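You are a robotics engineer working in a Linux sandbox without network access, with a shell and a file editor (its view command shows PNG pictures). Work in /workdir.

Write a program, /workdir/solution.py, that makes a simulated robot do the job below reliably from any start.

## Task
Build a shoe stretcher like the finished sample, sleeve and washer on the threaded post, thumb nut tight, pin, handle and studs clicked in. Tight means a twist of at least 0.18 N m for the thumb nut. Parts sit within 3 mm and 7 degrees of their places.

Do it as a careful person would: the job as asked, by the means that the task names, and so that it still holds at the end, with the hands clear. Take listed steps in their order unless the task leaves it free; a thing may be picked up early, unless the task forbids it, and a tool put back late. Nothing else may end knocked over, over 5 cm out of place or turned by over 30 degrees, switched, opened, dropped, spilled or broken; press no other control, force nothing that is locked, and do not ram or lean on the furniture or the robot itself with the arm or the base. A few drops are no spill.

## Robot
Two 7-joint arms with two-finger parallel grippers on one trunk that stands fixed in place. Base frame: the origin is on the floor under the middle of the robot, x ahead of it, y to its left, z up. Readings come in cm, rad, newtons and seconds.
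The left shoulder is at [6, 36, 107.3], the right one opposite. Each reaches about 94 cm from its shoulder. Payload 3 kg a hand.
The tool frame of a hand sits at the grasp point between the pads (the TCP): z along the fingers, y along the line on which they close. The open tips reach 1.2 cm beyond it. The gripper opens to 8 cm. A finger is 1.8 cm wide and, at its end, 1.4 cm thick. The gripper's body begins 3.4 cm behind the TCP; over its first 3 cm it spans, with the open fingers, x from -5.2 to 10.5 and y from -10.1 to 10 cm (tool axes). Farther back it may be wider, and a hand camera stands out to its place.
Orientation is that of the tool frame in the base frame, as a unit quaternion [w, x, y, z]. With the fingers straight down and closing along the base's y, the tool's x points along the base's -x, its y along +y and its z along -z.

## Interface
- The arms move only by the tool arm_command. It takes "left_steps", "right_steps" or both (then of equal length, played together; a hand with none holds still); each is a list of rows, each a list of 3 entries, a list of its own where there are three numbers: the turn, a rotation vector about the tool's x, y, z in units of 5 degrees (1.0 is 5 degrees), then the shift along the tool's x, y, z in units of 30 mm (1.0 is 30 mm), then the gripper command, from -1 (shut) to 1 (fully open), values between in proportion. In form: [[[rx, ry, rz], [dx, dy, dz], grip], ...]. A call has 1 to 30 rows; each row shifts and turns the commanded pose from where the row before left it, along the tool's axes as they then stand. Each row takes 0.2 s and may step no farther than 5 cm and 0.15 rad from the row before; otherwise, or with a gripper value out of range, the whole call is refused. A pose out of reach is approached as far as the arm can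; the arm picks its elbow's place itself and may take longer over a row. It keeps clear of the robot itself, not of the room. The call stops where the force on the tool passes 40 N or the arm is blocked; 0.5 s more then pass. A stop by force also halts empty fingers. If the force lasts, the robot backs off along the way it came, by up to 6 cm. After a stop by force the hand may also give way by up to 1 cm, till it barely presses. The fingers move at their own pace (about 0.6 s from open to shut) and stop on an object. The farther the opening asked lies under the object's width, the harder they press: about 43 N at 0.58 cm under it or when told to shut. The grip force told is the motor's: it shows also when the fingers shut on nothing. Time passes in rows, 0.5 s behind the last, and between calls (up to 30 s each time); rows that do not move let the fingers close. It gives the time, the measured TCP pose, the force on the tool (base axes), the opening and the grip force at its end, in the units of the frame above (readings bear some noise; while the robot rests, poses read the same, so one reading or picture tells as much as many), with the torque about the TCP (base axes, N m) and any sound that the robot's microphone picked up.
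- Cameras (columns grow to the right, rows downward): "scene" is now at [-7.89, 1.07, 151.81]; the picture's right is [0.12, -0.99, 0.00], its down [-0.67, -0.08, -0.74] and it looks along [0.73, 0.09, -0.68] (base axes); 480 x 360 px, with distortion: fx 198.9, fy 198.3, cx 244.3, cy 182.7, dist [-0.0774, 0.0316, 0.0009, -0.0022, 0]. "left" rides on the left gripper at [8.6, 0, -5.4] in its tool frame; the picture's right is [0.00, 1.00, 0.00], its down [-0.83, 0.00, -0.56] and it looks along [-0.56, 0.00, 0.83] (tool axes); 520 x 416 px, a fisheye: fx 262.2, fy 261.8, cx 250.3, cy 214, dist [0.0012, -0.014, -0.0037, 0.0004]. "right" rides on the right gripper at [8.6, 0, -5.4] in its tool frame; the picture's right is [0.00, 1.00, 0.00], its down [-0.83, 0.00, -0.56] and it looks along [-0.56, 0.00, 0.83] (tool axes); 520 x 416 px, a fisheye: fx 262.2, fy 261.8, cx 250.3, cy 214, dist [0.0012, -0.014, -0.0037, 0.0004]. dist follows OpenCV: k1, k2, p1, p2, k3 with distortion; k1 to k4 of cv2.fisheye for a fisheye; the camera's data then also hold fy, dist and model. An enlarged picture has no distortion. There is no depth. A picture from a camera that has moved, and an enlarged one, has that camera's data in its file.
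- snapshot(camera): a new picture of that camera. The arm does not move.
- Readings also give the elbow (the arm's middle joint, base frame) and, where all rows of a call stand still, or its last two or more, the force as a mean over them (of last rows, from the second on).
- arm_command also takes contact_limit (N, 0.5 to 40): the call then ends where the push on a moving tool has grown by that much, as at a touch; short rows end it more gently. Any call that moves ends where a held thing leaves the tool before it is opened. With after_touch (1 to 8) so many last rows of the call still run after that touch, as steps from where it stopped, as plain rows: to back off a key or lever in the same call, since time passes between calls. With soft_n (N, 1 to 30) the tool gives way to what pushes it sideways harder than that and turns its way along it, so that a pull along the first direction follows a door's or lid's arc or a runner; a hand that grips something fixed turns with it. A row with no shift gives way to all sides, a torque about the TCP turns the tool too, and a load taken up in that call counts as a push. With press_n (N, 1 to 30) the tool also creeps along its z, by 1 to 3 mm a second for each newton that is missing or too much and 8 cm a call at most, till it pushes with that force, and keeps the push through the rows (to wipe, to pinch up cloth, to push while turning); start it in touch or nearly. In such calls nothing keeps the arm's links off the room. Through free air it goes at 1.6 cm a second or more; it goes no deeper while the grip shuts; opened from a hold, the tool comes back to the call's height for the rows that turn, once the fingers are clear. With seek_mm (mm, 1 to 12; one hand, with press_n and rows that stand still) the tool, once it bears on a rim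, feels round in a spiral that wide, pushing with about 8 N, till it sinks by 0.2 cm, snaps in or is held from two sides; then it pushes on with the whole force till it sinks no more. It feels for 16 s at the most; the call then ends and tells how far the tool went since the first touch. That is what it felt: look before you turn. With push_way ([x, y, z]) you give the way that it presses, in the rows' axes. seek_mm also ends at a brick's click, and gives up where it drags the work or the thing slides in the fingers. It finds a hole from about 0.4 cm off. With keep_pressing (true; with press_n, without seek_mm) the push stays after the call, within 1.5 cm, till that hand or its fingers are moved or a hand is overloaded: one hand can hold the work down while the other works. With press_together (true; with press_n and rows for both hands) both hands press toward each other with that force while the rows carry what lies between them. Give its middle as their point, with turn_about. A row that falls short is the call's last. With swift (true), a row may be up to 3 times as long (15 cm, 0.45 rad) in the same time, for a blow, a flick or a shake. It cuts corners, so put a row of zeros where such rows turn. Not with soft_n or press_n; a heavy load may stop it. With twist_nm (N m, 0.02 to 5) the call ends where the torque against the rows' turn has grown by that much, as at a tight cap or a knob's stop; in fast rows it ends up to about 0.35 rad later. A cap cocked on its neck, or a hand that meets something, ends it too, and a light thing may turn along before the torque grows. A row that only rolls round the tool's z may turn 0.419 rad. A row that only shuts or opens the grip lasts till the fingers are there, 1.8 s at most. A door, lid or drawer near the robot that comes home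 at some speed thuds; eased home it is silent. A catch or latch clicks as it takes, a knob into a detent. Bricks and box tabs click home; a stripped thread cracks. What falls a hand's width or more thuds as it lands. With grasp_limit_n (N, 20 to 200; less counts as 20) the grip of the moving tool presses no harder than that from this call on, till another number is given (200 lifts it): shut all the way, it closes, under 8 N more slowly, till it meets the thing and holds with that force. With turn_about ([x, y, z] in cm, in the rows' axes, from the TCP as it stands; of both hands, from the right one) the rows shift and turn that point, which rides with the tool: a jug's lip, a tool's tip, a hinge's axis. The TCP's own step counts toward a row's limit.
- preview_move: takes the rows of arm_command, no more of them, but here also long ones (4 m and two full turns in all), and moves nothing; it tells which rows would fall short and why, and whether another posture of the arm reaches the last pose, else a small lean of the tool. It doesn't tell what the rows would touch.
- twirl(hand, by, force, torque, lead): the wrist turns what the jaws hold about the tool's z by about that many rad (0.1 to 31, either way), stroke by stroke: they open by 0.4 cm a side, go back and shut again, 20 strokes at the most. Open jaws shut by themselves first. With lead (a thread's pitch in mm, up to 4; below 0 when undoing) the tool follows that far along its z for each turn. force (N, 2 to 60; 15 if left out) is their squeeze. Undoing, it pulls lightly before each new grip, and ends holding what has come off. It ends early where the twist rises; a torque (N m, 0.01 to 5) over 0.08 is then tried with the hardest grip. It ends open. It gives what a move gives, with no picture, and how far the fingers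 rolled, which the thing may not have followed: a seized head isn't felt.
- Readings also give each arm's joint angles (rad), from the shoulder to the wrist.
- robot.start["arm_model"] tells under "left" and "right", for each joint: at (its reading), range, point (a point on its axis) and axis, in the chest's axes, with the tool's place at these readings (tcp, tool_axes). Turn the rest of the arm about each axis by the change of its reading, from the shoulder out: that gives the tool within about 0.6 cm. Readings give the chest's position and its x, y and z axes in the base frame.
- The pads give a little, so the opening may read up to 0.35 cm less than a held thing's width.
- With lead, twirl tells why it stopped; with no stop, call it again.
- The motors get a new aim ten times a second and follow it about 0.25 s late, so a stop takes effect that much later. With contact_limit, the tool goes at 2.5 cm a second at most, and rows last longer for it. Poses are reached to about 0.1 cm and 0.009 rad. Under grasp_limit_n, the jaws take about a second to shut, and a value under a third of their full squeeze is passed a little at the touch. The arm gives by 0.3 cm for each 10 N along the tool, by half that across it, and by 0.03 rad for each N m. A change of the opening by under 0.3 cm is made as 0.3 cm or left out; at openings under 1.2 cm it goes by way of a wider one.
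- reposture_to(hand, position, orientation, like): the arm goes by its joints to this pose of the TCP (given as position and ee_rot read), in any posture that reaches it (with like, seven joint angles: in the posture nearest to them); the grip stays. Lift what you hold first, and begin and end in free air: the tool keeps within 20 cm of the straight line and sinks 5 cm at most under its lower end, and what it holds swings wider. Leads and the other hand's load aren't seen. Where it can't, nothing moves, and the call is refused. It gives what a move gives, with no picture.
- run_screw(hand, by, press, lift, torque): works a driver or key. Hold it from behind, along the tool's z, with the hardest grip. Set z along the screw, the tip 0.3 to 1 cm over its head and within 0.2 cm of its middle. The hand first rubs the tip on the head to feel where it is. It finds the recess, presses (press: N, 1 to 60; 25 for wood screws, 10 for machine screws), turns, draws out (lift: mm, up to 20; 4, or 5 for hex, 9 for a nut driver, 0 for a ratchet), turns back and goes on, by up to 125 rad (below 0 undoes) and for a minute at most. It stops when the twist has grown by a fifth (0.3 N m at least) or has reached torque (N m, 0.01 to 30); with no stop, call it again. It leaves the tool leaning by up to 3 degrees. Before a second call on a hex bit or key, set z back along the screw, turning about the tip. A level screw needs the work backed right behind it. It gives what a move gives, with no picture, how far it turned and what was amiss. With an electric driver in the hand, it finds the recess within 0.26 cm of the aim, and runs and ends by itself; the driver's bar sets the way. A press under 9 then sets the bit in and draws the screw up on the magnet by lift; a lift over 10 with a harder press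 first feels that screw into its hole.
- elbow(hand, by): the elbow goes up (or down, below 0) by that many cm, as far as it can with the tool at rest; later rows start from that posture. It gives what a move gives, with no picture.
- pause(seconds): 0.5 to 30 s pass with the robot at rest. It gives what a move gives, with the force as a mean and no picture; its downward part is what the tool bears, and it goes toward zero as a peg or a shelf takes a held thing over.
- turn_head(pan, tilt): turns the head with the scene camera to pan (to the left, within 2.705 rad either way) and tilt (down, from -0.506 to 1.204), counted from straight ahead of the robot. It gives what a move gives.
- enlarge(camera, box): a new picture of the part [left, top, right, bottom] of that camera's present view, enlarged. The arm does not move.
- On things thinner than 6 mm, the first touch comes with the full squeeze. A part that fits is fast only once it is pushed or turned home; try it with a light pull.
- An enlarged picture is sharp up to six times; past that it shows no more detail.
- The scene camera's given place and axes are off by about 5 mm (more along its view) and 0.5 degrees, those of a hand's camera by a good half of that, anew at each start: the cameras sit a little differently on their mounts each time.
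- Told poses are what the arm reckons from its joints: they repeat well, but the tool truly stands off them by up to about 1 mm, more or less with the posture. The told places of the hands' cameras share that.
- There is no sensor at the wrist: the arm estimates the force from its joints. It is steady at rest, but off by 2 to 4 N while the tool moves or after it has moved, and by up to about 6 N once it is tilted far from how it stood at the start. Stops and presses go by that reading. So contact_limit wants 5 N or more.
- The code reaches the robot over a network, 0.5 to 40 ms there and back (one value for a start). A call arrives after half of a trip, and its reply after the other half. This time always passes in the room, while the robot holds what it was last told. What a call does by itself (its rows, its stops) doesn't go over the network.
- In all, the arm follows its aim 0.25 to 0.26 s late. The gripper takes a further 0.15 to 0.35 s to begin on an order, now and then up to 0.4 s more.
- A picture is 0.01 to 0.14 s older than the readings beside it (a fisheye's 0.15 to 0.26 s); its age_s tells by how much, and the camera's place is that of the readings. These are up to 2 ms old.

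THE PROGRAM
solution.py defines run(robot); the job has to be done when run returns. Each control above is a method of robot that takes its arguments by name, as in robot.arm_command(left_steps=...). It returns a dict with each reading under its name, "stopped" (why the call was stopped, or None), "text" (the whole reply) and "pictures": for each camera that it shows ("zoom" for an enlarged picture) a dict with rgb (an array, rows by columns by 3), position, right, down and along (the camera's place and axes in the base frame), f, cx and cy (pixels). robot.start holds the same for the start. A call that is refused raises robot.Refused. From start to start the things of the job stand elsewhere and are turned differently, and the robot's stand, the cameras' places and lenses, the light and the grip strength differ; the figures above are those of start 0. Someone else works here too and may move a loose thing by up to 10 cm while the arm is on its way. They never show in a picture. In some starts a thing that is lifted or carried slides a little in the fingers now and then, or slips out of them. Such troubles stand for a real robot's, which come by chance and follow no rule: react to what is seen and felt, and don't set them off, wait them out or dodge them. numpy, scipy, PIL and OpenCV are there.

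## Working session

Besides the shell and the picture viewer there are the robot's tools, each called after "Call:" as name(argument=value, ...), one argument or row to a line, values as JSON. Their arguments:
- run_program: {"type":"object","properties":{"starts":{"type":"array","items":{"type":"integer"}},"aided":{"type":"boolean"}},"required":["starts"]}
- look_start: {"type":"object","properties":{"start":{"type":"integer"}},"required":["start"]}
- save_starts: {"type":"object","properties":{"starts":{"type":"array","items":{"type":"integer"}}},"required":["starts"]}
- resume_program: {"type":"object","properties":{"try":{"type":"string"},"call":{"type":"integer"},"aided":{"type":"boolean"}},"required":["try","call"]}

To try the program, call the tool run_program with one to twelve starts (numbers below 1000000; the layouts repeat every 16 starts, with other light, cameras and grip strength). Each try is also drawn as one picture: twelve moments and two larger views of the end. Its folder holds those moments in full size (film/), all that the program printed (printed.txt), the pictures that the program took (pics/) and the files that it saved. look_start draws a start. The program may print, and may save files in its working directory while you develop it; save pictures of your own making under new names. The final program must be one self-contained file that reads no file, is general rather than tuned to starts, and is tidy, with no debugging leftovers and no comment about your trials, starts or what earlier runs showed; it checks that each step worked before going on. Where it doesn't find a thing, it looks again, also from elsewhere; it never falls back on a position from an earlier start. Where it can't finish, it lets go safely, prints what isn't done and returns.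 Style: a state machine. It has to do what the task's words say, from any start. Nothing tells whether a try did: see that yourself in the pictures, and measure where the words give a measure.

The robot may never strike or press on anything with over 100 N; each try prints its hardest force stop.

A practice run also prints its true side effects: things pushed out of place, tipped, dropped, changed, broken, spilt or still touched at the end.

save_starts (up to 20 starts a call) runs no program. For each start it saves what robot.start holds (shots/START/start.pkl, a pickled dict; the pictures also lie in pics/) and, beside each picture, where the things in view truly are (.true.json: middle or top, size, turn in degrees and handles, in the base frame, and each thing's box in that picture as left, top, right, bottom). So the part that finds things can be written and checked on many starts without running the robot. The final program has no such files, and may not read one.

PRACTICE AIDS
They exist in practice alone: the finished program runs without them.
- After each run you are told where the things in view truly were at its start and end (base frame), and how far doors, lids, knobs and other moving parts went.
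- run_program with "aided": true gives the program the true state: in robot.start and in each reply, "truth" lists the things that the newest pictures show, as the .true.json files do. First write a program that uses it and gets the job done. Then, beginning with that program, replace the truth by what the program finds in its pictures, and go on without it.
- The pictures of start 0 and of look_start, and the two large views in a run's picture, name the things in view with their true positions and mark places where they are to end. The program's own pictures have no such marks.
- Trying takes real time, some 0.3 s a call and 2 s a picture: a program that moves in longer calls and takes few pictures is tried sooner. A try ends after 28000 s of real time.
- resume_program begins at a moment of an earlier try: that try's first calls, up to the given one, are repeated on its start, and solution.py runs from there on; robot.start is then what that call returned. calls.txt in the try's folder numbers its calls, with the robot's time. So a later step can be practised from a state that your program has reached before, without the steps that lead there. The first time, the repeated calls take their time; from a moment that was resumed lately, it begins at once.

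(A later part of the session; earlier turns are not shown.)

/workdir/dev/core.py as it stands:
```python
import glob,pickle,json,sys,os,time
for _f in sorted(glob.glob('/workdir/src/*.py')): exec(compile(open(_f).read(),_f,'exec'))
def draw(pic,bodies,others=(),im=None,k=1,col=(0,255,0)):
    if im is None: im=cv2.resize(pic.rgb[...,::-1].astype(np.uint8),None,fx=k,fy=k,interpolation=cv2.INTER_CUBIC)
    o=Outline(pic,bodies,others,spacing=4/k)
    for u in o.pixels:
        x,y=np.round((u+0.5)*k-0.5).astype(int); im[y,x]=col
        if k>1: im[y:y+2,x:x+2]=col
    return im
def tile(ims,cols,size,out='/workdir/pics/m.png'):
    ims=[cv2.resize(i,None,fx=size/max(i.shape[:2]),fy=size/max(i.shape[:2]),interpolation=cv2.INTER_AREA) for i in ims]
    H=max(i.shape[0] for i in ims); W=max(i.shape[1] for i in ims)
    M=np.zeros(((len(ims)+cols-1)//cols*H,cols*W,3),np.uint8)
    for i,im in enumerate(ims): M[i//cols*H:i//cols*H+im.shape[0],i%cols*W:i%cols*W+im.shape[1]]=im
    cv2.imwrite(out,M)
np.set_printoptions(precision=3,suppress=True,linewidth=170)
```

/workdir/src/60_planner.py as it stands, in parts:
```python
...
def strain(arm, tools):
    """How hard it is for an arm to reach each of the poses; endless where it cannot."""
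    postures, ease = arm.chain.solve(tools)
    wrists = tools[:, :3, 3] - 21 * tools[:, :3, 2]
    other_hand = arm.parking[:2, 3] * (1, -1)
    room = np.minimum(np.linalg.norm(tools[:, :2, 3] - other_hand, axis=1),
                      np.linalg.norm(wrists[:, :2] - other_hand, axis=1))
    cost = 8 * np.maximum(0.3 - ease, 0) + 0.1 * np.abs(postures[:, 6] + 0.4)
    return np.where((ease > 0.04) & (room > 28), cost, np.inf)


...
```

```bash
cd /workdir && python3 - <<'E'
f='src/60_planner.py'; s=open(f).read()
s=s.replace("0.1 * np.abs(postures[:, 6] + 0.4)\n","0.1 * np.abs(postures[:, 6] + 0.4)\n    cost += 0.03 * np.maximum(65 - room, 0)\n")
open(f,'w').write(s)
E
(timeout 570 python3 dev/mock.py 0 1 2 3 4 5 6 7 > /tmp/m1.txt 2>&1 & timeout 570 python3 dev/mock.py 8 9 10 11 12 13 14 15 > /tmp/m2.txt 2>&1; wait); cat /tmp/m1.txt /tmp/m2.txt
```

```text
0 TODO ['heel'] 199s cpu 41  site here 62.6 sleev:L0(0.0) Rtoe:L6(1.3) Ltoe:L13(2.8) bridg:L0(0.2) washe:L0(0.3) nut:R0(1.7) site here 58.0 !!there is no way to put the heel on site here 56.8
1 ok 297s cpu 20 {'reach right handle', 'reach right right stud'} site here 13.6 sleev:L0(0.0) Rtoe:L0(0.2) Ltoe:L12(3.6) bridg:R0(0.6) washe:R0(0.2) nut:R0(0.2) heel:R20(3.5) pin:R0(0.0) handl:R12>75,-40(6.5) handl:R7(6.1) handl:R0(0.2) Rstud:R0(0.0) Lstud:R0(0.7)
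2 TODO ['nut'] 139s cpu 50  site here 55.0 sleev:L0(0.1) Rtoe:L0(0.1) Ltoe:L12(2.6) bridg:R0(0.7) washe:R1(0.8) site here 51.9 !!there is no way to put the nut on site here 51.1
3 TODO ['handle'] 244s cpu 55  site here 23.3 sleev:R0(0.0) Rtoe:L0>68,13(2.5) Rtoe:R13(2.2) Ltoe:R13(2.9) bridg:R0(0.2) washe:R0(0.2) nut:R0(0.2) heel:R14(3.4) pin:R3(1.1) site here 9.3 !!there is no way to put the handle on site here 9.1
4 ok 297s cpu 18 {'HAND handle', 'HAND right stud', 'reach right handle', 'reach right right stud'} site here 19.9 sleev:L0(0.1) Rtoe:L0(0.1) Ltoe:L12(2.8) bridg:R0(0.8) washe:R0(0.1) nut:R0(0.2) handl:R10>63,13(12.4) heel:R12(1.1) pin:R0(0.0) handl:R7(6.7) handl:R0(0.2) Rstud:R0(0.1) Lstud:R0(0.9)
5 ok 325s cpu 15 {'reach right handle', 'reach right right stud'} site here 19.4 sleev:L1(0.6) Rtoe:L1(0.6) Ltoe:R13(4.5) bridg:L0(1.9) washe:L1(1.0) nut:L0(1.6) heel:L6(1.4) pin:L1(0.7) handl:L12>45,-13(7.8) handl:R7(6.6) handl:R0(0.5) Rstud:L1(0.9) Lstud:L1(0.6)
6 TODO ['sleeve'] 34s cpu 108  site here 1218.1 !!there is no way to put the sleeve on
7 ok 339s cpu 23 {'reach right handle', 'reach right right stud'} site here 19.0 sleev:L0(0.0) Rtoe:L0(0.2) Ltoe:L12(2.7) bridg:L2(1.4) washe:L0(0.5) nut:R0>65,16(2.0) nut:L0(0.6) heel:R12(1.6) pin:R0(0.0) handl:L15>67,23(7.7) handl:L7(6.5) handl:R0(0.7) Rstud:L0(0.4) Lstud:L0(0.5)
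8 ok 349s cpu 20 {'HAND handle', 'reach right right stud', 'reach right handle'} site here 20.1 sleev:R1(0.8) Rtoe:L0(0.5) Ltoe:L12(2.7) bridg:R4(2.0) washe:R1(0.8) nut:R1>70,17(2.5) nut:L0(0.6) heel:R12(1.6) pin:R0(0.0) handl:R15>78,-28(6.2) handl:R7(6.1) handl:R0(0.2) Rstud:L0(0.4) Lstud:L0(0.6)
9 ok 375s cpu 22 {'HAND right stud', 'reach right handle', 'HAND handle', 'reach right right stud', 'FINGER bridge'} site here 32.7 sleev:R3(1.4) Rtoe:L7(1.9) Ltoe:L12(2.8) handl:L19>68,23(10.5) bridg:L2(1.9) washe:L1(1.0) nut:R3>74,18(5.2) nut:L0(2.4) heel:R0(0.8) pin:R0(0.1) handl:R7(7.1) handl:R0(0.2) Rstud:L1(1.1) Lstud:L0(0.5)
10 TODO ['heel'] 359s cpu 62 {'reach right nut', 'FINGER bridge'} site here 14.1 sleev:R0(0.1) Rtoe:L0(0.5) Ltoe:L12(2.9) bridg:R2(1.4) washe:R1(0.7) nut:R5>51,-39(3.4) nut:R0(1.2) heel:R0>61,-39(0.6) heel:R0>61,-39(0.2)
Traceback (most recent call last):
  File "/workdir/dev/mock.py", line 70, in <module>
    R=Robot(k); R.job=Job(R); OUT.clear(); t=time.time()
  File "/workdir/dev/mock.py", line 39, in __init__
    s.start=pickle.load(open('/workdir/shots/%d/start.pkl'%(k%16),'rb')); s.W=world(k) if k<16 else jitter(k); s.t=0; s.bad=set()
                                                                              ~~~~~^^^
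  File "/workdir/dev/mock.py", line 22, in world
    if 'sample' not in W: W['sample']=pose({8:(91,14.5,76),10:(71,9.5,76)}[s])
                                           ~~~~~~~~~~~~~~~~~~~~~~~~~~~~~~~^^^
KeyError: 11
```

```bash
cd /workdir && ls -la . src dev && wc -l src/*.py dev/*.py
```

```text
.:
total 92
drwxr-xr-x  8 agent agent  4096 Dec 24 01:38 .
drwxr-xr-x 22 root  root   4096 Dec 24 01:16 ..
-rw-r--r--  1 agent agent   446 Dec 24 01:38 build.py
drwxr-xr-x  2 agent agent  4096 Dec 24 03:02 dev
drwxr-xr-x  5 agent agent  4096 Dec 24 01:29 pics
drwxr-xr-x 25 agent agent  4096 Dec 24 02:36 runs
drwxr-xr-x 18 agent agent  4096 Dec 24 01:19 shots
-rw-r--r--  1 agent agent 41455 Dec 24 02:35 solution.py
drwxr-xr-x  2 agent agent  4096 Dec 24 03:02 src
drwxr-xr-x  3 agent agent  4096 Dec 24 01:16 start0
-rw-r--r--  1 agent agent   557 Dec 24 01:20 tab.py
-rw-r--r--  1 agent agent   649 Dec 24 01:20 tab2.py

dev:
total 140
drwxr-xr-x 2 agent agent 4096 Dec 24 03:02 .
drwxr-xr-x 8 agent agent 4096 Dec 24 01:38 ..
-rw-r--r-- 1 agent agent 1531 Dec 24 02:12 am5.py
-rw-r--r-- 1 agent agent 3352 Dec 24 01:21 base.py
-rw-r--r-- 1 agent agent 4054 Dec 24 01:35 bundle.py
-rw-r--r-- 1 agent agent  963 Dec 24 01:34 core.py
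-rw-r--r-- 1 agent agent  786 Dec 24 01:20 ex1.py
-rw-r--r-- 1 agent agent 1148 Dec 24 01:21 ex2.py
-rw-r--r-- 1 agent agent 1570 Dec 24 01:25 ex3.py
-rw-r--r-- 1 agent agent 1191 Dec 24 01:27 ex4.py
-rw-r--r-- 1 agent agent  438 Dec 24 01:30 ex5.py
-rw-r--r-- 1 agent agent 1100 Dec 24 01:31 ex6.py
-rw-r--r-- 1 agent agent 3132 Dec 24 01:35 fing.pkl
-rw-r--r-- 1 agent agent 3908 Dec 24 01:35 fingers.py
-rw-r--r-- 1 agent agent 2420 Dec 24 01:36 fit5.py
-rw-r--r-- 1 agent agent 2021 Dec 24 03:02 hooks.py
-rw-r--r-- 1 agent agent 5092 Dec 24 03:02 mock.py
-rw-r--r-- 1 agent agent 4198 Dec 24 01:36 models.py
-rw-r--r-- 1 agent agent  626 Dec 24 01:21 mont.py
-rw-r--r-- 1 agent agent  611 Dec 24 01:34 mount.py
-rw-r--r-- 1 agent agent 3642 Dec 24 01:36 o5.pkl
-rw-r--r-- 1 agent agent  957 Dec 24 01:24 ortho0.py
-rw-r--r-- 1 agent agent 3737 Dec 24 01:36 par.json
-rw-r--r-- 1 agent agent 4544 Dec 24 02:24 px.py
-rw-r--r-- 1 agent agent  727 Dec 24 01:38 px1.py
-rw-r--r-- 1 agent agent 4141 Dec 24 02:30 px2.py
-rw-r--r-- 1 agent agent 2491 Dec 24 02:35 px3.py
-rw-r--r-- 1 agent agent 1118 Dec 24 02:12 t_chain.py
-rw-r--r-- 1 agent agent  522 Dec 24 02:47 t_col.py
-rw-r--r-- 1 agent agent 1644 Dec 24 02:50 t_search.py
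-rw-r--r-- 1 agent agent  281 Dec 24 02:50 ts.sh

src:
total 132
drwxr-xr-x 2 agent agent  4096 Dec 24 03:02 .
drwxr-xr-x 8 agent agent  4096 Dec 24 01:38 ..
-rw-r--r-- 1 agent agent   329 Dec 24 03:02 00_head.py
-rw-r--r-- 1 agent agent  2113 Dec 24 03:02 10_geometry.py
-rw-r--r-- 1 agent agent  8255 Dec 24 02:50 20_shapes.py
-rw-r--r-- 1 agent agent  8220 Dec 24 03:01 25_parts.py
-rw-r--r-- 1 agent agent 12801 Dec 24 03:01 30_vision.py
-rw-r--r-- 1 agent agent  7457 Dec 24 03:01 32_search.py
-rw-r--r-- 1 agent agent  3578 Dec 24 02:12 35_chain.py
-rw-r--r-- 1 agent agent  2339 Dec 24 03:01 38_clearance.py
-rw-r--r-- 1 agent agent 10324 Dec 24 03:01 40_arm.py
-rw-r--r-- 1 agent agent  6913 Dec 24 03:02 50_bench.py
-rw-r--r-- 1 agent agent 14281 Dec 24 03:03 60_planner.py
-rw-r--r-- 1 agent agent 22984 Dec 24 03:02 80_job.py
    15 src/00_head.py
    90 src/10_geometry.py
   169 src/20_shapes.py
   176 src/25_parts.py
   249 src/30_vision.py
   133 src/32_search.py
    64 src/35_chain.py
    51 src/38_clearance.py
   223 src/40_arm.py
   149 src/50_bench.py
   259 src/60_planner.py
   473 src/80_job.py
     1 dev/am5.py
    71 dev/base.py
    53 dev/bundle.py
    16 dev/core.py
    16 dev/ex1.py
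    22 dev/ex2.py
    23 dev/ex3.py
    19 dev/ex4.py
     5 dev/ex5.py
    16 dev/ex6.py
    57 dev/fingers.py
    24 dev/fit5.py
    36 dev/hooks.py
    74 dev/mock.py
    59 dev/models.py
    12 dev/mont.py
    10 dev/mount.py
    18 dev/ortho0.py
    52 dev/px.py
    12 dev/px1.py
    55 dev/px2.py
    38 dev/px3.py
    20 dev/t_chain.py
     9 dev/t_col.py
    31 dev/t_search.py
  2800 total
```

```bash
cd /workdir && cat build.py dev/hooks.py && cat src/00_head.py src/10_geometry.py src/20_shapes.py
```

```text
"""build.py final | dev [extra files]"""
import glob,sys,re
src=''.join(open(f).read() for f in sorted(glob.glob('/workdir/src/*.py')))
if sys.argv[1]=='final':
    src=''.join(l for l in src.splitlines(True) if '#DEV' not in l).rstrip()+'\n'
else:
    src+=''.join(open(f).read() for f in sys.argv[2:]+['/workdir/dev/hooks.py'])
compile(src,'solution.py','exec')
open('/workdir/solution.py','w').write(src); print(len(src.splitlines()),'lines')
import pickle, time, traceback
np.set_printoptions(precision=2, suppress=True, linewidth=200)
_LOG=[]; _N=[0]; _T=[0]; _LINES=[]; _S=[0]
def note(*a):
    _LINES.append('[%d %.0fs] '%(_N[0],_T[0])+' '.join(str(x) for x in a))
def show(name,sights,T):
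    ims=[]
    for pic,bodies,others in sights:
        im=pic.rgb[...,::-1].astype(np.uint8).copy()
        for u in Outline(pic,placed(T,bodies),others,spacing=5).pixels:
            x,y=np.round(u).astype(int); im[y,x]=(0,255,0); im[y,x+1]=(0,255,0)
        ims.append(cv2.resize(im,(520,520)))
    cv2.imwrite('o_%03d_%s.jpg'%(_N[0],name.replace(' ','')),np.hstack(ims),[1,92])
class Spy:
    def __init__(s,r): s.r=r; s.start=r.start; s.Refused=r.Refused; s.truth={}; s.keep(r.start); _LOG.append(('start',{},s.pack(r.start))); s.last=''
    def keep(s,o):
        for t in o.get('truth',[]): s.truth[t['name']]=t
    def pack(s,o): return dict(o,pictures={c:dict(p,rgb=cv2.imencode('.jpg',p['rgb'],[1,97])[1]) for c,p in o.get('pictures',{}).items()})
    def __getattr__(s,n):
        def f(**k):
            _N[0]+=1
            try: o=getattr(s.r,n)(**k)
            except s.Refused as e: note('REFUSED',n,e); _LOG.append((n,k,str(e))); raise
            _LOG.append((n,k,s.pack(o))); s.keep(o); _T[0]=o.get('time',_T[0])
            if n not in('enlarge','snapshot','preview_move'):
                x=[l.split(';')[0].replace('the force on the tool changed by as much as was asked','touch') for l in o['text'].split('\n') if not l.startswith(('time','left_','right_','chest','head','stops so far')) and 'joints allow' not in l]
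                if x: note('  >',' | '.join(x))
            return o
        return f
_run=run
def run(robot):
    t=time.time()
    try: _run(Spy(robot))
    except Exception: note(traceback.format_exc()); print(traceback.format_exc()[-600:])
    note('real %.0f s, cpu %.0f s'%(time.time()-t,time.process_time()))
    open('notes.txt','w').write('\n'.join(_LINES)+'\n'); pickle.dump(_LOG,open('log.pkl','wb')); print(_LINES[-1])
"""Builds a shoe stretcher like the finished sample."""

import contextlib
import functools
import itertools
from collections import namedtuple
from dataclasses import dataclass

import cv2
import numpy as np
from scipy.linalg import block_diag
from scipy.spatial import ConvexHull
from scipy.spatial.transform import Rotation


# ---------------------------------------------------------------- geometry

X, Y, Z = np.eye(3)
SAME = np.eye(4)
DOWN = np.diag([-1.0, 1.0, -1.0, 1.0])


def unit(v):
    return v / (np.linalg.norm(v, axis=-1, keepdims=True) + 1e-12)


def pose(p=(0, 0, 0), R=None):
    T = np.eye(4)
    T[:3, 3] = p
    if R is not None:
        T[:3, :3] = R
    return T


def turn(v):
    """The pose that only turns, by the rotation vector v."""
    return pose(R=cv2.Rodrigues(np.asarray(v, float))[0])


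def rotvec(T):
    return Rotation.from_matrix(T[:3, :3]).as_rotvec()


def inverse(T):
    return pose(-T[:3, :3].T @ T[:3, 3], T[:3, :3].T)


def apply(T, points):
    return np.asarray(points, float) @ T[:3, :3].T + T[:3, 3]


def about(point, v):
    """The motion that turns by the rotation vector v round a point."""
    return pose(point) @ turn(v) @ pose(-np.asarray(point, float))


def angle_between(a, b):
    return np.arctan2(np.linalg.norm(np.cross(a, b)), np.dot(a, b))


def swing(a, b):
    """The shortest rotation vector that takes direction a to direction b."""
    return unit(np.cross(a, b)) * angle_between(a, b)


def wrap(angle, period=2 * np.pi):
    return (angle + period / 2) % period - period / 2


def yaw_of(T):
    return np.arctan2(T[1, 0] - T[0, 1], T[0, 0] + T[1, 1])


def flat(x, y, z, yaw):
    return pose((x, y, z)) @ turn(Z * yaw)


def raised(T, height):
    return pose(Z * height) @ T


def blend(A, B, share):
    return pose(A[:3, 3] + share * (B[:3, 3] - A[:3, 3]),
                (A @ turn(share * rotvec(inverse(A) @ B)))[:3, :3])


def apart(A, B):
    """Distance and angle between two poses."""
    return np.linalg.norm(A[:3, 3] - B[:3, 3]), np.linalg.norm(rotvec(inverse(A) @ B))


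def nearest(poses, T):
    """Of the poses, the one that is turned least from T."""
    return min(poses, key=lambda P: apart(P, T)[1])


def spread(poses, points):
    """The points as each of the poses places them."""
    return points @ poses[:, :3, :3].transpose(0, 2, 1) + poses[:, None, :3, 3]


def placed(T, bodies):
    return [(shape, T @ P) for shape, P in bodies]


# ---------------------------------------------------------------- shapes

WOOD, BRASS, RED, BLUE, STEEL, BLACK = range(6)


def box(xs, ys, zs):
    return np.array(list(itertools.product(xs, ys, zs)), float)


def in_box(points, low, high):
    return ((points > low) & (points < high)).all(-1)


def circle(radius, z, x=0.0, y=0.0, sides=24):
    a = np.arange(sides) * 2 * np.pi / sides
    return np.stack([x + radius * np.cos(a), y + radius * np.sin(a), np.full(sides, z)], 1)


def lathe(profile, x=0.0, y=0.0, sides=24):
    """The corners of a round solid, from its (radius, height) pairs."""
    return np.vstack([circle(r, z, x, y, sides) for r, z in profile])


class Shape:
    """A rigid thing: convex solids (corners, material) and the rims of its
    holes (outline, normal, material), with points along all their edges."""

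    SPACING = 0.15

    def __init__(self, solids, rims=()):
        self.corners = np.vstack([s[0] for s in solids] + [r[0] for r in rims])
        self.solids, self.rims, edges, first = [], rims, [], 0
        for owner, (corners, material) in enumerate(solids):
            hull = ConvexHull(corners)
            self.solids.append((corners, np.unique(hull.equations.round(5), axis=0), material))
            normals = hull.equations[:, :3]
            for i, (face, neighbours) in enumerate(zip(hull.simplices, hull.neighbors)):
                for k, j in enumerate(neighbours):
                    if i < j and normals[i] @ normals[j] < 0.99999:
                        edges.append((first + face[k - 1], first + face[k - 2],
                                      normals[i], normals[j], material, owner))
            first += len(corners)
        for outline, normal, material in rims:
            edges += [(first + k, first + (k + 1) % len(outline), normal, normal, material, -1)
                      for k in range(len(outline))]
            first += len(outline)
        self._sample_edges(*(np.array(column) for column in zip(*edges)))
        self.low, self.high = self.corners.min(0), self.corners.max(0)
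        self.middle = (self.low + self.high) / 2
        self.radius = np.linalg.norm(self.corners - self.middle, axis=1).max()

    def _sample_edges(self, a, b, side_a, side_b, material, owner):
        span = self.corners[b] - self.corners[a]
        length = np.linalg.norm(span, axis=1)
        count = np.ceil(length / self.SPACING).astype(int)
        edge = np.repeat(np.arange(len(a)), count)
        share = np.concatenate([(np.arange(n) + 0.5) / n for n in count])
        points = self.corners[a[edge]] + share[:, None] * span[edge]
        outside = np.ones(len(points), bool)
        for k, (_, planes, _) in enumerate(self.solids):
            buried = (points @ planes[:, :3].T + planes[:, 3]).max(1) < 0.005
            outside &= ~buried | (owner[edge] == k) | (owner[edge] < 0)
        edge = edge[outside]
        self.anchors = a[edge], b[edge], share[outside]  #DEV
        self.points, self.tangents = points[outside], unit(span)[edge]
        self.sides = side_a[edge], side_b[edge]
        self.lengths, self.materials = (length / count)[edge], material[edge]
        self.owners, self.on_rim = owner[edge], owner[edge] < 0
        self.sharp = self.on_rim | ((side_a * side_b).sum(1)[edge] < 0.62)

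    def probe(self, points, margin):
        """The material that lies within the margin of each point, or -1."""
        found = np.full(len(points), -1)
        near = np.flatnonzero(in_box(points, self.low - margin, self.high + margin))
        for corners, planes, material in self.solids if len(near) else ():
            close = near[in_box(points[near], corners.min(0) - margin, corners.max(0) + margin)]
            found[close[(points[close] @ planes[:, :3].T + planes[:, 3]).max(1) < margin]] = material
        return found


# The frame's own axes: the origin on the table under the post, y toward the toe.
PLATE_TOP, RAIL_TOP, POST_TOP, DOWEL_TOP = 0.3, 1.8, 4.83, 3.73
DOWEL_X, STUD_X, STUD_Y = 1.9, 1.7, 4.2
PIN_Y, HANDLE_Y, RAIL_TIP_Y = -12.5, -17.6, -18.9


def frame_shape():
    sheet = (PLATE_TOP - 0.04, PLATE_TOP - 0.01)
    solids = [box((-2.49, 2.49), (-2.99, 4.98), sheet),
              box((-1.1, 1.1), (-8.47, -2.99), sheet),
              box((-0.69, 0.69), (-3.98, -2.62), (sheet[1], 1.26)),
              np.vstack([box((-0.69, 0.69), (-18.44, -2.62), (1.26, RAIL_TOP)),
                         box((-0.4, 0.4), (RAIL_TIP_Y,), (1.4, 1.66))]),
              box((-1.08, 1.08), (-9.94, -9.51), (0.96, 2.18)),
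              lathe([(0.29, sheet[1]), (0.29, POST_TOP - 0.16), (0.205, POST_TOP)], sides=16)]
    for side in (-1, 1):
        for x, y, top in ((DOWEL_X, 0, DOWEL_TOP), (STUD_X, STUD_Y, 1.21)):
            solids.append(lathe([(0.3, sheet[1]), (0.3, top - 0.22), (0.183, top)], side * x, y, 16))
    return Shape([(corners, STEEL) for corners in solids],
                 [(circle(0.373, RAIL_TOP, 0, y), Z, STEEL) for y in (PIN_Y, HANDLE_Y)])


def bores(radius, height, places, material):
    """The rims at both ends of upright holes."""
    return [(circle(radius, z, x, y), normal, material)
            for x, y in places for z, normal in ((height, Z), (0, -Z))]


def ring_shape(radius, height, bore, material):
    return Shape([(lathe([(radius, 0), (radius, height)]), material)],
                 bores(bore, height, [(0, 0)], material))


def toe_shape(side):
    sections = []
    for y, outer in zip((-1.8, -0.3, 0.6, 1.5, 2.4, 3.4, 4.4, 5.4, 6.0, 7.3, 8.6, 9.98),
                        (2.99, 3.0, 3.23, 3.42, 3.53, 3.47, 3.27, 3.01, 2.77, 2.1, 1.37, 0.62)):
        inner = np.interp(y, (-1.8, 9.98), (0.93, 0.12))
        top = np.interp(y, (6.0, 9.98), (2.8, 0.84))
        sections.append([(side * (inner + (outer - inner) * out), y, top * up) for out, up in (
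            (0, 0), (0, 1), (1.008, 0), (1.0, 0.42), (0.951, 0.7), (0.77, 1))])
    sections = np.array(sections)
    return Shape([(piece.reshape(-1, 3), WOOD) for piece in (sections[:2], sections[1:])],
                 bores(0.351, 2.8, [(side * DOWEL_X, 0), (side * STUD_X, STUD_Y)], WOOD))


def heel_shape():
    corners = [(side * half * narrowing, y, z) for side in (-1, 1)
               for y, half in ((-2.5, 1.23), (-2, 1.71), (-1.3, 2.08), (-0.4, 2.295), (2.5, 2.3))
               for z, narrowing in ((0, 1), (2.0, 1), (3.03, 0.963), (4.0, 0.752))]
    mouths = [(np.array([(-0.776, y, 1.2), (0.776, y, 1.2), (0.776, y, 1.89), (-0.776, y, 1.89)]),
               Y * np.sign(y), WOOD) for y in (-2.5, 2.5)]
    return Shape([(np.array(corners), WOOD)], [(circle(0.358, 4.0), Z, WOOD)] + mouths)


def shank(top, length):
    return lathe([(0.29, top), (0.29, top - length + 0.19), (0.175, top - length)], sides=16)


def handle_shape():
    bar = lathe([(0.6, -3.2), (0.802, -2.89), (0.802, 2.89), (0.6, 3.2)])[:, [2, 0, 1]]
    return Shape([(bar, WOOD), (lathe([(0.396, -2.39), (0.396, 0)], sides=16), STEEL),
                  (lathe([(0.646, -3.0), (0.646, -2.6), (0.396, -2.39)], sides=16), STEEL),
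                  (shank(-3.0, 1.2), STEEL)])


SHAPES = {
    "frame": frame_shape(),
    "sleeve": ring_shape(0.704, 2.7, 0.344, BRASS),
    "left toe": toe_shape(-1),
    "right toe": toe_shape(1),
    "bridge": Shape([(box((-2.69, 2.69), (-0.89, 0.89), (0, 0.35)), BLUE)],
                    bores(0.382, 0.35, [(-DOWEL_X, 0), (0, 0), (DOWEL_X, 0)], BLUE)),
    "washer": ring_shape(0.9, 0.25, 0.35, STEEL),
    "nut": Shape([(lathe([(1.4, 0.5), (1.4, 1.4)], sides=12), BRASS),
                  (lathe([(0.7, 0), (0.7, 0.5)]), BRASS)], bores(0.328, 1.4, [(0, 0)], BRASS)),
    "heel": heel_shape(),
    "pin": Shape([(lathe([(0.845, 0), (0.845, 1.03), (0.756, 1.19)]), BLACK),
                  (shank(0, 2.8), STEEL)]),
    "handle": handle_shape(),
    "stud": Shape([(lathe([(0.897, 0), (0.897, 0.7), (0.66, 1.055), (0.36, 1.185)]), RED),
                   (shank(0, 0.9), RED)]),
    "peg block": Shape([(box((-13.45, 13.45), (-1.79, 1.79), (0, 2.2)), WOOD),
                        (box((10.55, 11.75), (-1.79, 1.79), (2.2, 2.9)), WOOD)],
                       [(circle(0.37, 2.2, x), Z, WOOD) for x in (4.5, -2.0, -6.8, -11.5)]),
    "rest block": Shape([(box((-1.49, 1.49), (-1.99, 1.99), (0, 1.2)), WOOD)]),
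}
```

```bash
cd /workdir && cat src/25_parts.py
```

```text
# ---------------------------------------------------------------- parts

TABLE = 76.0
TILTS = (0, 15, -15, 30, -30, 45)
PAD_MIDDLE, PAD_HALF = 0.33, 0.88
AROUND = np.array([turn(Z * k * np.pi / 6) for k in range(12)])

# The tool's pose in a part's axes, the width between the pads, how much the grasp
# is disliked, and whether the fingertips have to feel for what the part lies on.
Grasp = namedtuple("Grasp", "tool width cost shallow")


def grasps(width, xy, floor, yaws, tilts=TILTS, rest=SAME, cost=0.0):
    """Grasps from above on a part at rest, with the fingertips down to the height floor."""
    result = []
    for yaw, tilt in itertools.product(np.radians(yaws), np.radians(tilts)):
        height = floor + PAD_HALF * (np.cos(tilt) + abs(np.sin(tilt)))
        tool = flat(*xy, height, yaw) @ DOWN @ turn(Y * tilt) @ pose(-Z * PAD_MIDDLE)
        result.append(Grasp(inverse(rest) @ tool, width, cost, 0 < floor < 0.1))
    return tuple(result)


@dataclass(eq=False)
class Kind:
    """What is known beforehand about a thing."""

    shape: Shape
    turns: int = 1                     # it is the same so many times in a turn about its z
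    smooth: bool = False               # such a turn cannot be seen at all
    rests: tuple = (SAME,)             # how it may lie on the table
    landings: tuple = ((SAME, SAME),)  # how it may be let go there, and how it then lies
    grasps: tuple = ()
    seat: tuple = None                 # its place in the frame's axes
    way: tuple = (0, 0, 1)             # from where it comes to its seat
    entry: float = 0.0                 # how far from its seat it meets the frame
    loose: float = 0.0                 # how far from its seat it may be let go
    fastening: str = None

    @property
    def alike(self):
        return AROUND[::12 // self.turns]

    def before_seat(self, distance):
        return pose(self.seat + np.multiply(self.way, distance))

    def way_left(self, T):
        return (T[:3, 3] - self.seat) @ self.way

    def leeway(self, T, shift, spin, axes=SAME):
        """The freedom of a fit near the pose T, without the turn that cannot be seen."""
        basis = freedom(shift, spin, axes)
        basis[3:] -= self.smooth * np.outer(T[:3, 2], T[:3, 2]) @ basis[3:]
        return basis

    def resting_leeway(self, T, shift, rise):
        spin = min(75 * shift / self.shape.radius, 10)
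        if T[2, 2] > 0.9995:
            return self.leeway(T, (shift, shift, rise), (0.25, 0.25, spin))
        return self.leeway(T, (shift, shift, max(rise, 0.12)), (4, 4, spin))


def on_side(height, dip=0.0):
    """A round part on its side, its top toward x, its foot dipped by some degrees."""
    return pose(Z * height) @ turn(Y * np.radians(90 - dip))


def toe_kind(name, side):
    def across(skew):
        return side * skew - 90, side * skew + 90

    return Kind(SHAPES[name], seat=(0, 0, PLATE_TOP), entry=DOWEL_TOP - PLATE_TOP, loose=0.25,
                grasps=grasps(2.9, (side * 2.05, 2.9), 1.2, across(4))
                + grasps(2.1, (side * 1.95, -1.8), 1.7, across(2), (0,), cost=1.5)
                + grasps(2.1, (side * 1.95, -1.95), 1.7, across(2), (15, -15), cost=3.0))


def peg_kind(name, width, floor, side, head, **more):
    """A round part that is taken by its head, upright or from its side."""
    return Kind(SHAPES[name], 12, True, **more,
                grasps=grasps(width, (0, 0), floor, (0,))
                + grasps(width, (head, 0), 0.12, (0, 180), (0, -15, -27, 30, 45), side, 1.0))


def handle_kind():
    def resting(height, dip, lean=0.0):
        return pose(Z * height) @ turn(Y * np.radians(lean)) @ turn(X * np.radians(90 - dip))

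    lying, propped = resting(0.8, 3), resting(2.5, 33)
    leaning = [resting(height, dip, side * lean) for side in (-1, 1)
               for height, dip, lean in ((1.5, 14, 13), (2.3, 33, 26))]
    holds = grasps(1.6, (0, 0), -0.7, (0,)) + grasps(6.4, (0, 0), 0.2, (90, -90), (0, -22, 30), lying)
    for x in (-1.9, 1.9):
        holds += grasps(1.6, (x, 0), 0.2, (0, 180), (0, -22, 30), lying)
        holds += grasps(1.6, (x, 0), 1.9, (0, 180), (0, -25, 25), propped)
    return Kind(SHAPES["handle"], 2, rests=(lying, propped, *leaning), grasps=holds,
                landings=((lying, lying), (propped, lying)), seat=(0, HANDLE_Y, RAIL_TOP + 3.0),
                entry=1.2, loose=0.3, fastening="click")


def stud_kind(side):
    return peg_kind("stud", 1.8, 0.13, on_side(0.9), 0.8, rests=(on_side(0.9), on_side(0.75, 37)),
                    landings=(), seat=(side * STUD_X, STUD_Y, 3.1), entry=0.9, loose=0.5,
                    fastening="click")


# The parts in the order in which they go on the frame.
PARTS = {
    "sleeve": peg_kind("sleeve", 1.4, 1.5, on_side(0.7), 2.2, rests=(SAME, on_side(0.7)),
                       seat=(0, 0, PLATE_TOP), entry=POST_TOP - PLATE_TOP, loose=2.2),
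    "right toe": toe_kind("right toe", 1),
    "left toe": toe_kind("left toe", -1),
    "bridge": Kind(SHAPES["bridge"], 2, rests=(SAME, pose(Z * 1.2)),
                   grasps=grasps(1.8, (0, 0), 0.06, (0,), (0,))
                   + grasps(5.4, (0, 0), -0.35, (90,), TILTS[:5], cost=0.3)
                   + grasps(5.4, (0, 0), 0.06, (90,), (0,), cost=1.0),
                   seat=(0, 0, 3.1), entry=POST_TOP - 3.1, loose=0.4),
    "washer": Kind(SHAPES["washer"], 12, True, rests=(SAME, pose(Z * 2.2)),
                   grasps=grasps(1.8, (0, 0), -0.25, (0,), TILTS[:5])
                   + grasps(1.8, (0, 0), 0.05, (0,), (0,), cost=2.0),
                   seat=(0, 0, 3.45), entry=POST_TOP - 3.45, loose=0.45),
    "nut": Kind(SHAPES["nut"], 12, grasps=grasps(2.7, (0, 0), 0.4, (15,)),
                seat=(0, 0, 3.7), entry=POST_TOP - 3.7, loose=0.75, fastening="thread"),
    "heel": Kind(SHAPES["heel"], grasps=grasps(4.6, (0, 0.6), 1.3, (90, -90))
                 + grasps(5.0, (0, 0), 2.4, (0, 180), cost=1.0),
                 seat=(0, PIN_Y, 0), way=(0, -1, 0), entry=PIN_Y + 2.5 - RAIL_TIP_Y),
    "pin": peg_kind("pin", 1.7, 0.15, on_side(0.84, 6), 0.7, rests=(on_side(0.84, 6),), landings=(),
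                    seat=(0, PIN_Y, 4.0), entry=2.8, loose=1.2, fastening="click"),
    "handle": handle_kind(),
    "right stud": stud_kind(1),
    "left stud": stud_kind(-1),
}


def assembly(before=None):
    """The frame with the parts that come before the named one, or with all."""
    names = itertools.takewhile(lambda name: name != before, PARTS)
    return [(SHAPES["frame"], SAME)] + [(PARTS[name].shape, pose(PARTS[name].seat)) for name in names]


FIXED = {
    "sample": Kind(Shape([(apply(T, corners), material) for shape, T in assembly()
                          for corners, _, material in shape.solids])),
    "peg block": Kind(SHAPES["peg block"]),
    "rest block": Kind(SHAPES["rest block"], 2),
}
KINDS = {
    **FIXED,
    "frame": Kind(SHAPES["frame"], grasps=grasps(1.4, (0, -5.2), 0.7, (90, -90))
                  + grasps(1.4, (0, -7.7), 0.7, (90, -90), cost=1.0)
                  + grasps(0.6, (0, 0), 2.9, (0, 20, -20, 160, 180, 200), cost=2.0)),
    **PARTS,
}

# Where things are kept while they wait: on what, and at which pose in its axes.
STUD_HOLES = [("peg block", pose((x, 0, 2.2))) for x in (-6.8, -11.5)]
HOMES = {
    "washer": [("peg block", pose((11.2, 0, 2.9)))],
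    "pin": [("peg block", pose((-2.0, 0, 2.8)))],
    "handle": [("peg block", pose((4.5, 0, 5.2)) @ T) for T in AROUND[:6]],
    "right stud": STUD_HOLES,
    "left stud": STUD_HOLES,
    "rest block": [("bridge", pose(-Z * 1.2))],
}

# What stands in line with the sample and behind it, in its axes: its sign, the
# stacks of shoe boxes, and the things on the desk.
BACKDROP = Shape([(box((-1.1, 3.1), (-31.6, -22.4), (0, 3.6)), BLACK),
                  (box((-1.0, 30), (-110, -34), (0, 27.5)), BLACK),
                  (box((6, 30), (-34, 16), (0, 6)), BLACK)])

# The room that the work takes on the table, in the frame's axes, and points all over it.
WORK_ROOM = Shape([(box((-5.5, 5.5), (-24.5, 10.5), (0, 3)), BLACK)])
WORK_ZONE = np.vstack([box(np.linspace(-3.6, 3.6, 7), np.linspace(-2, 10, 11), [0.9]),
                       box(np.linspace(-3.2, 3.2, 6), np.linspace(-24, -3, 19), [0.9])])
```

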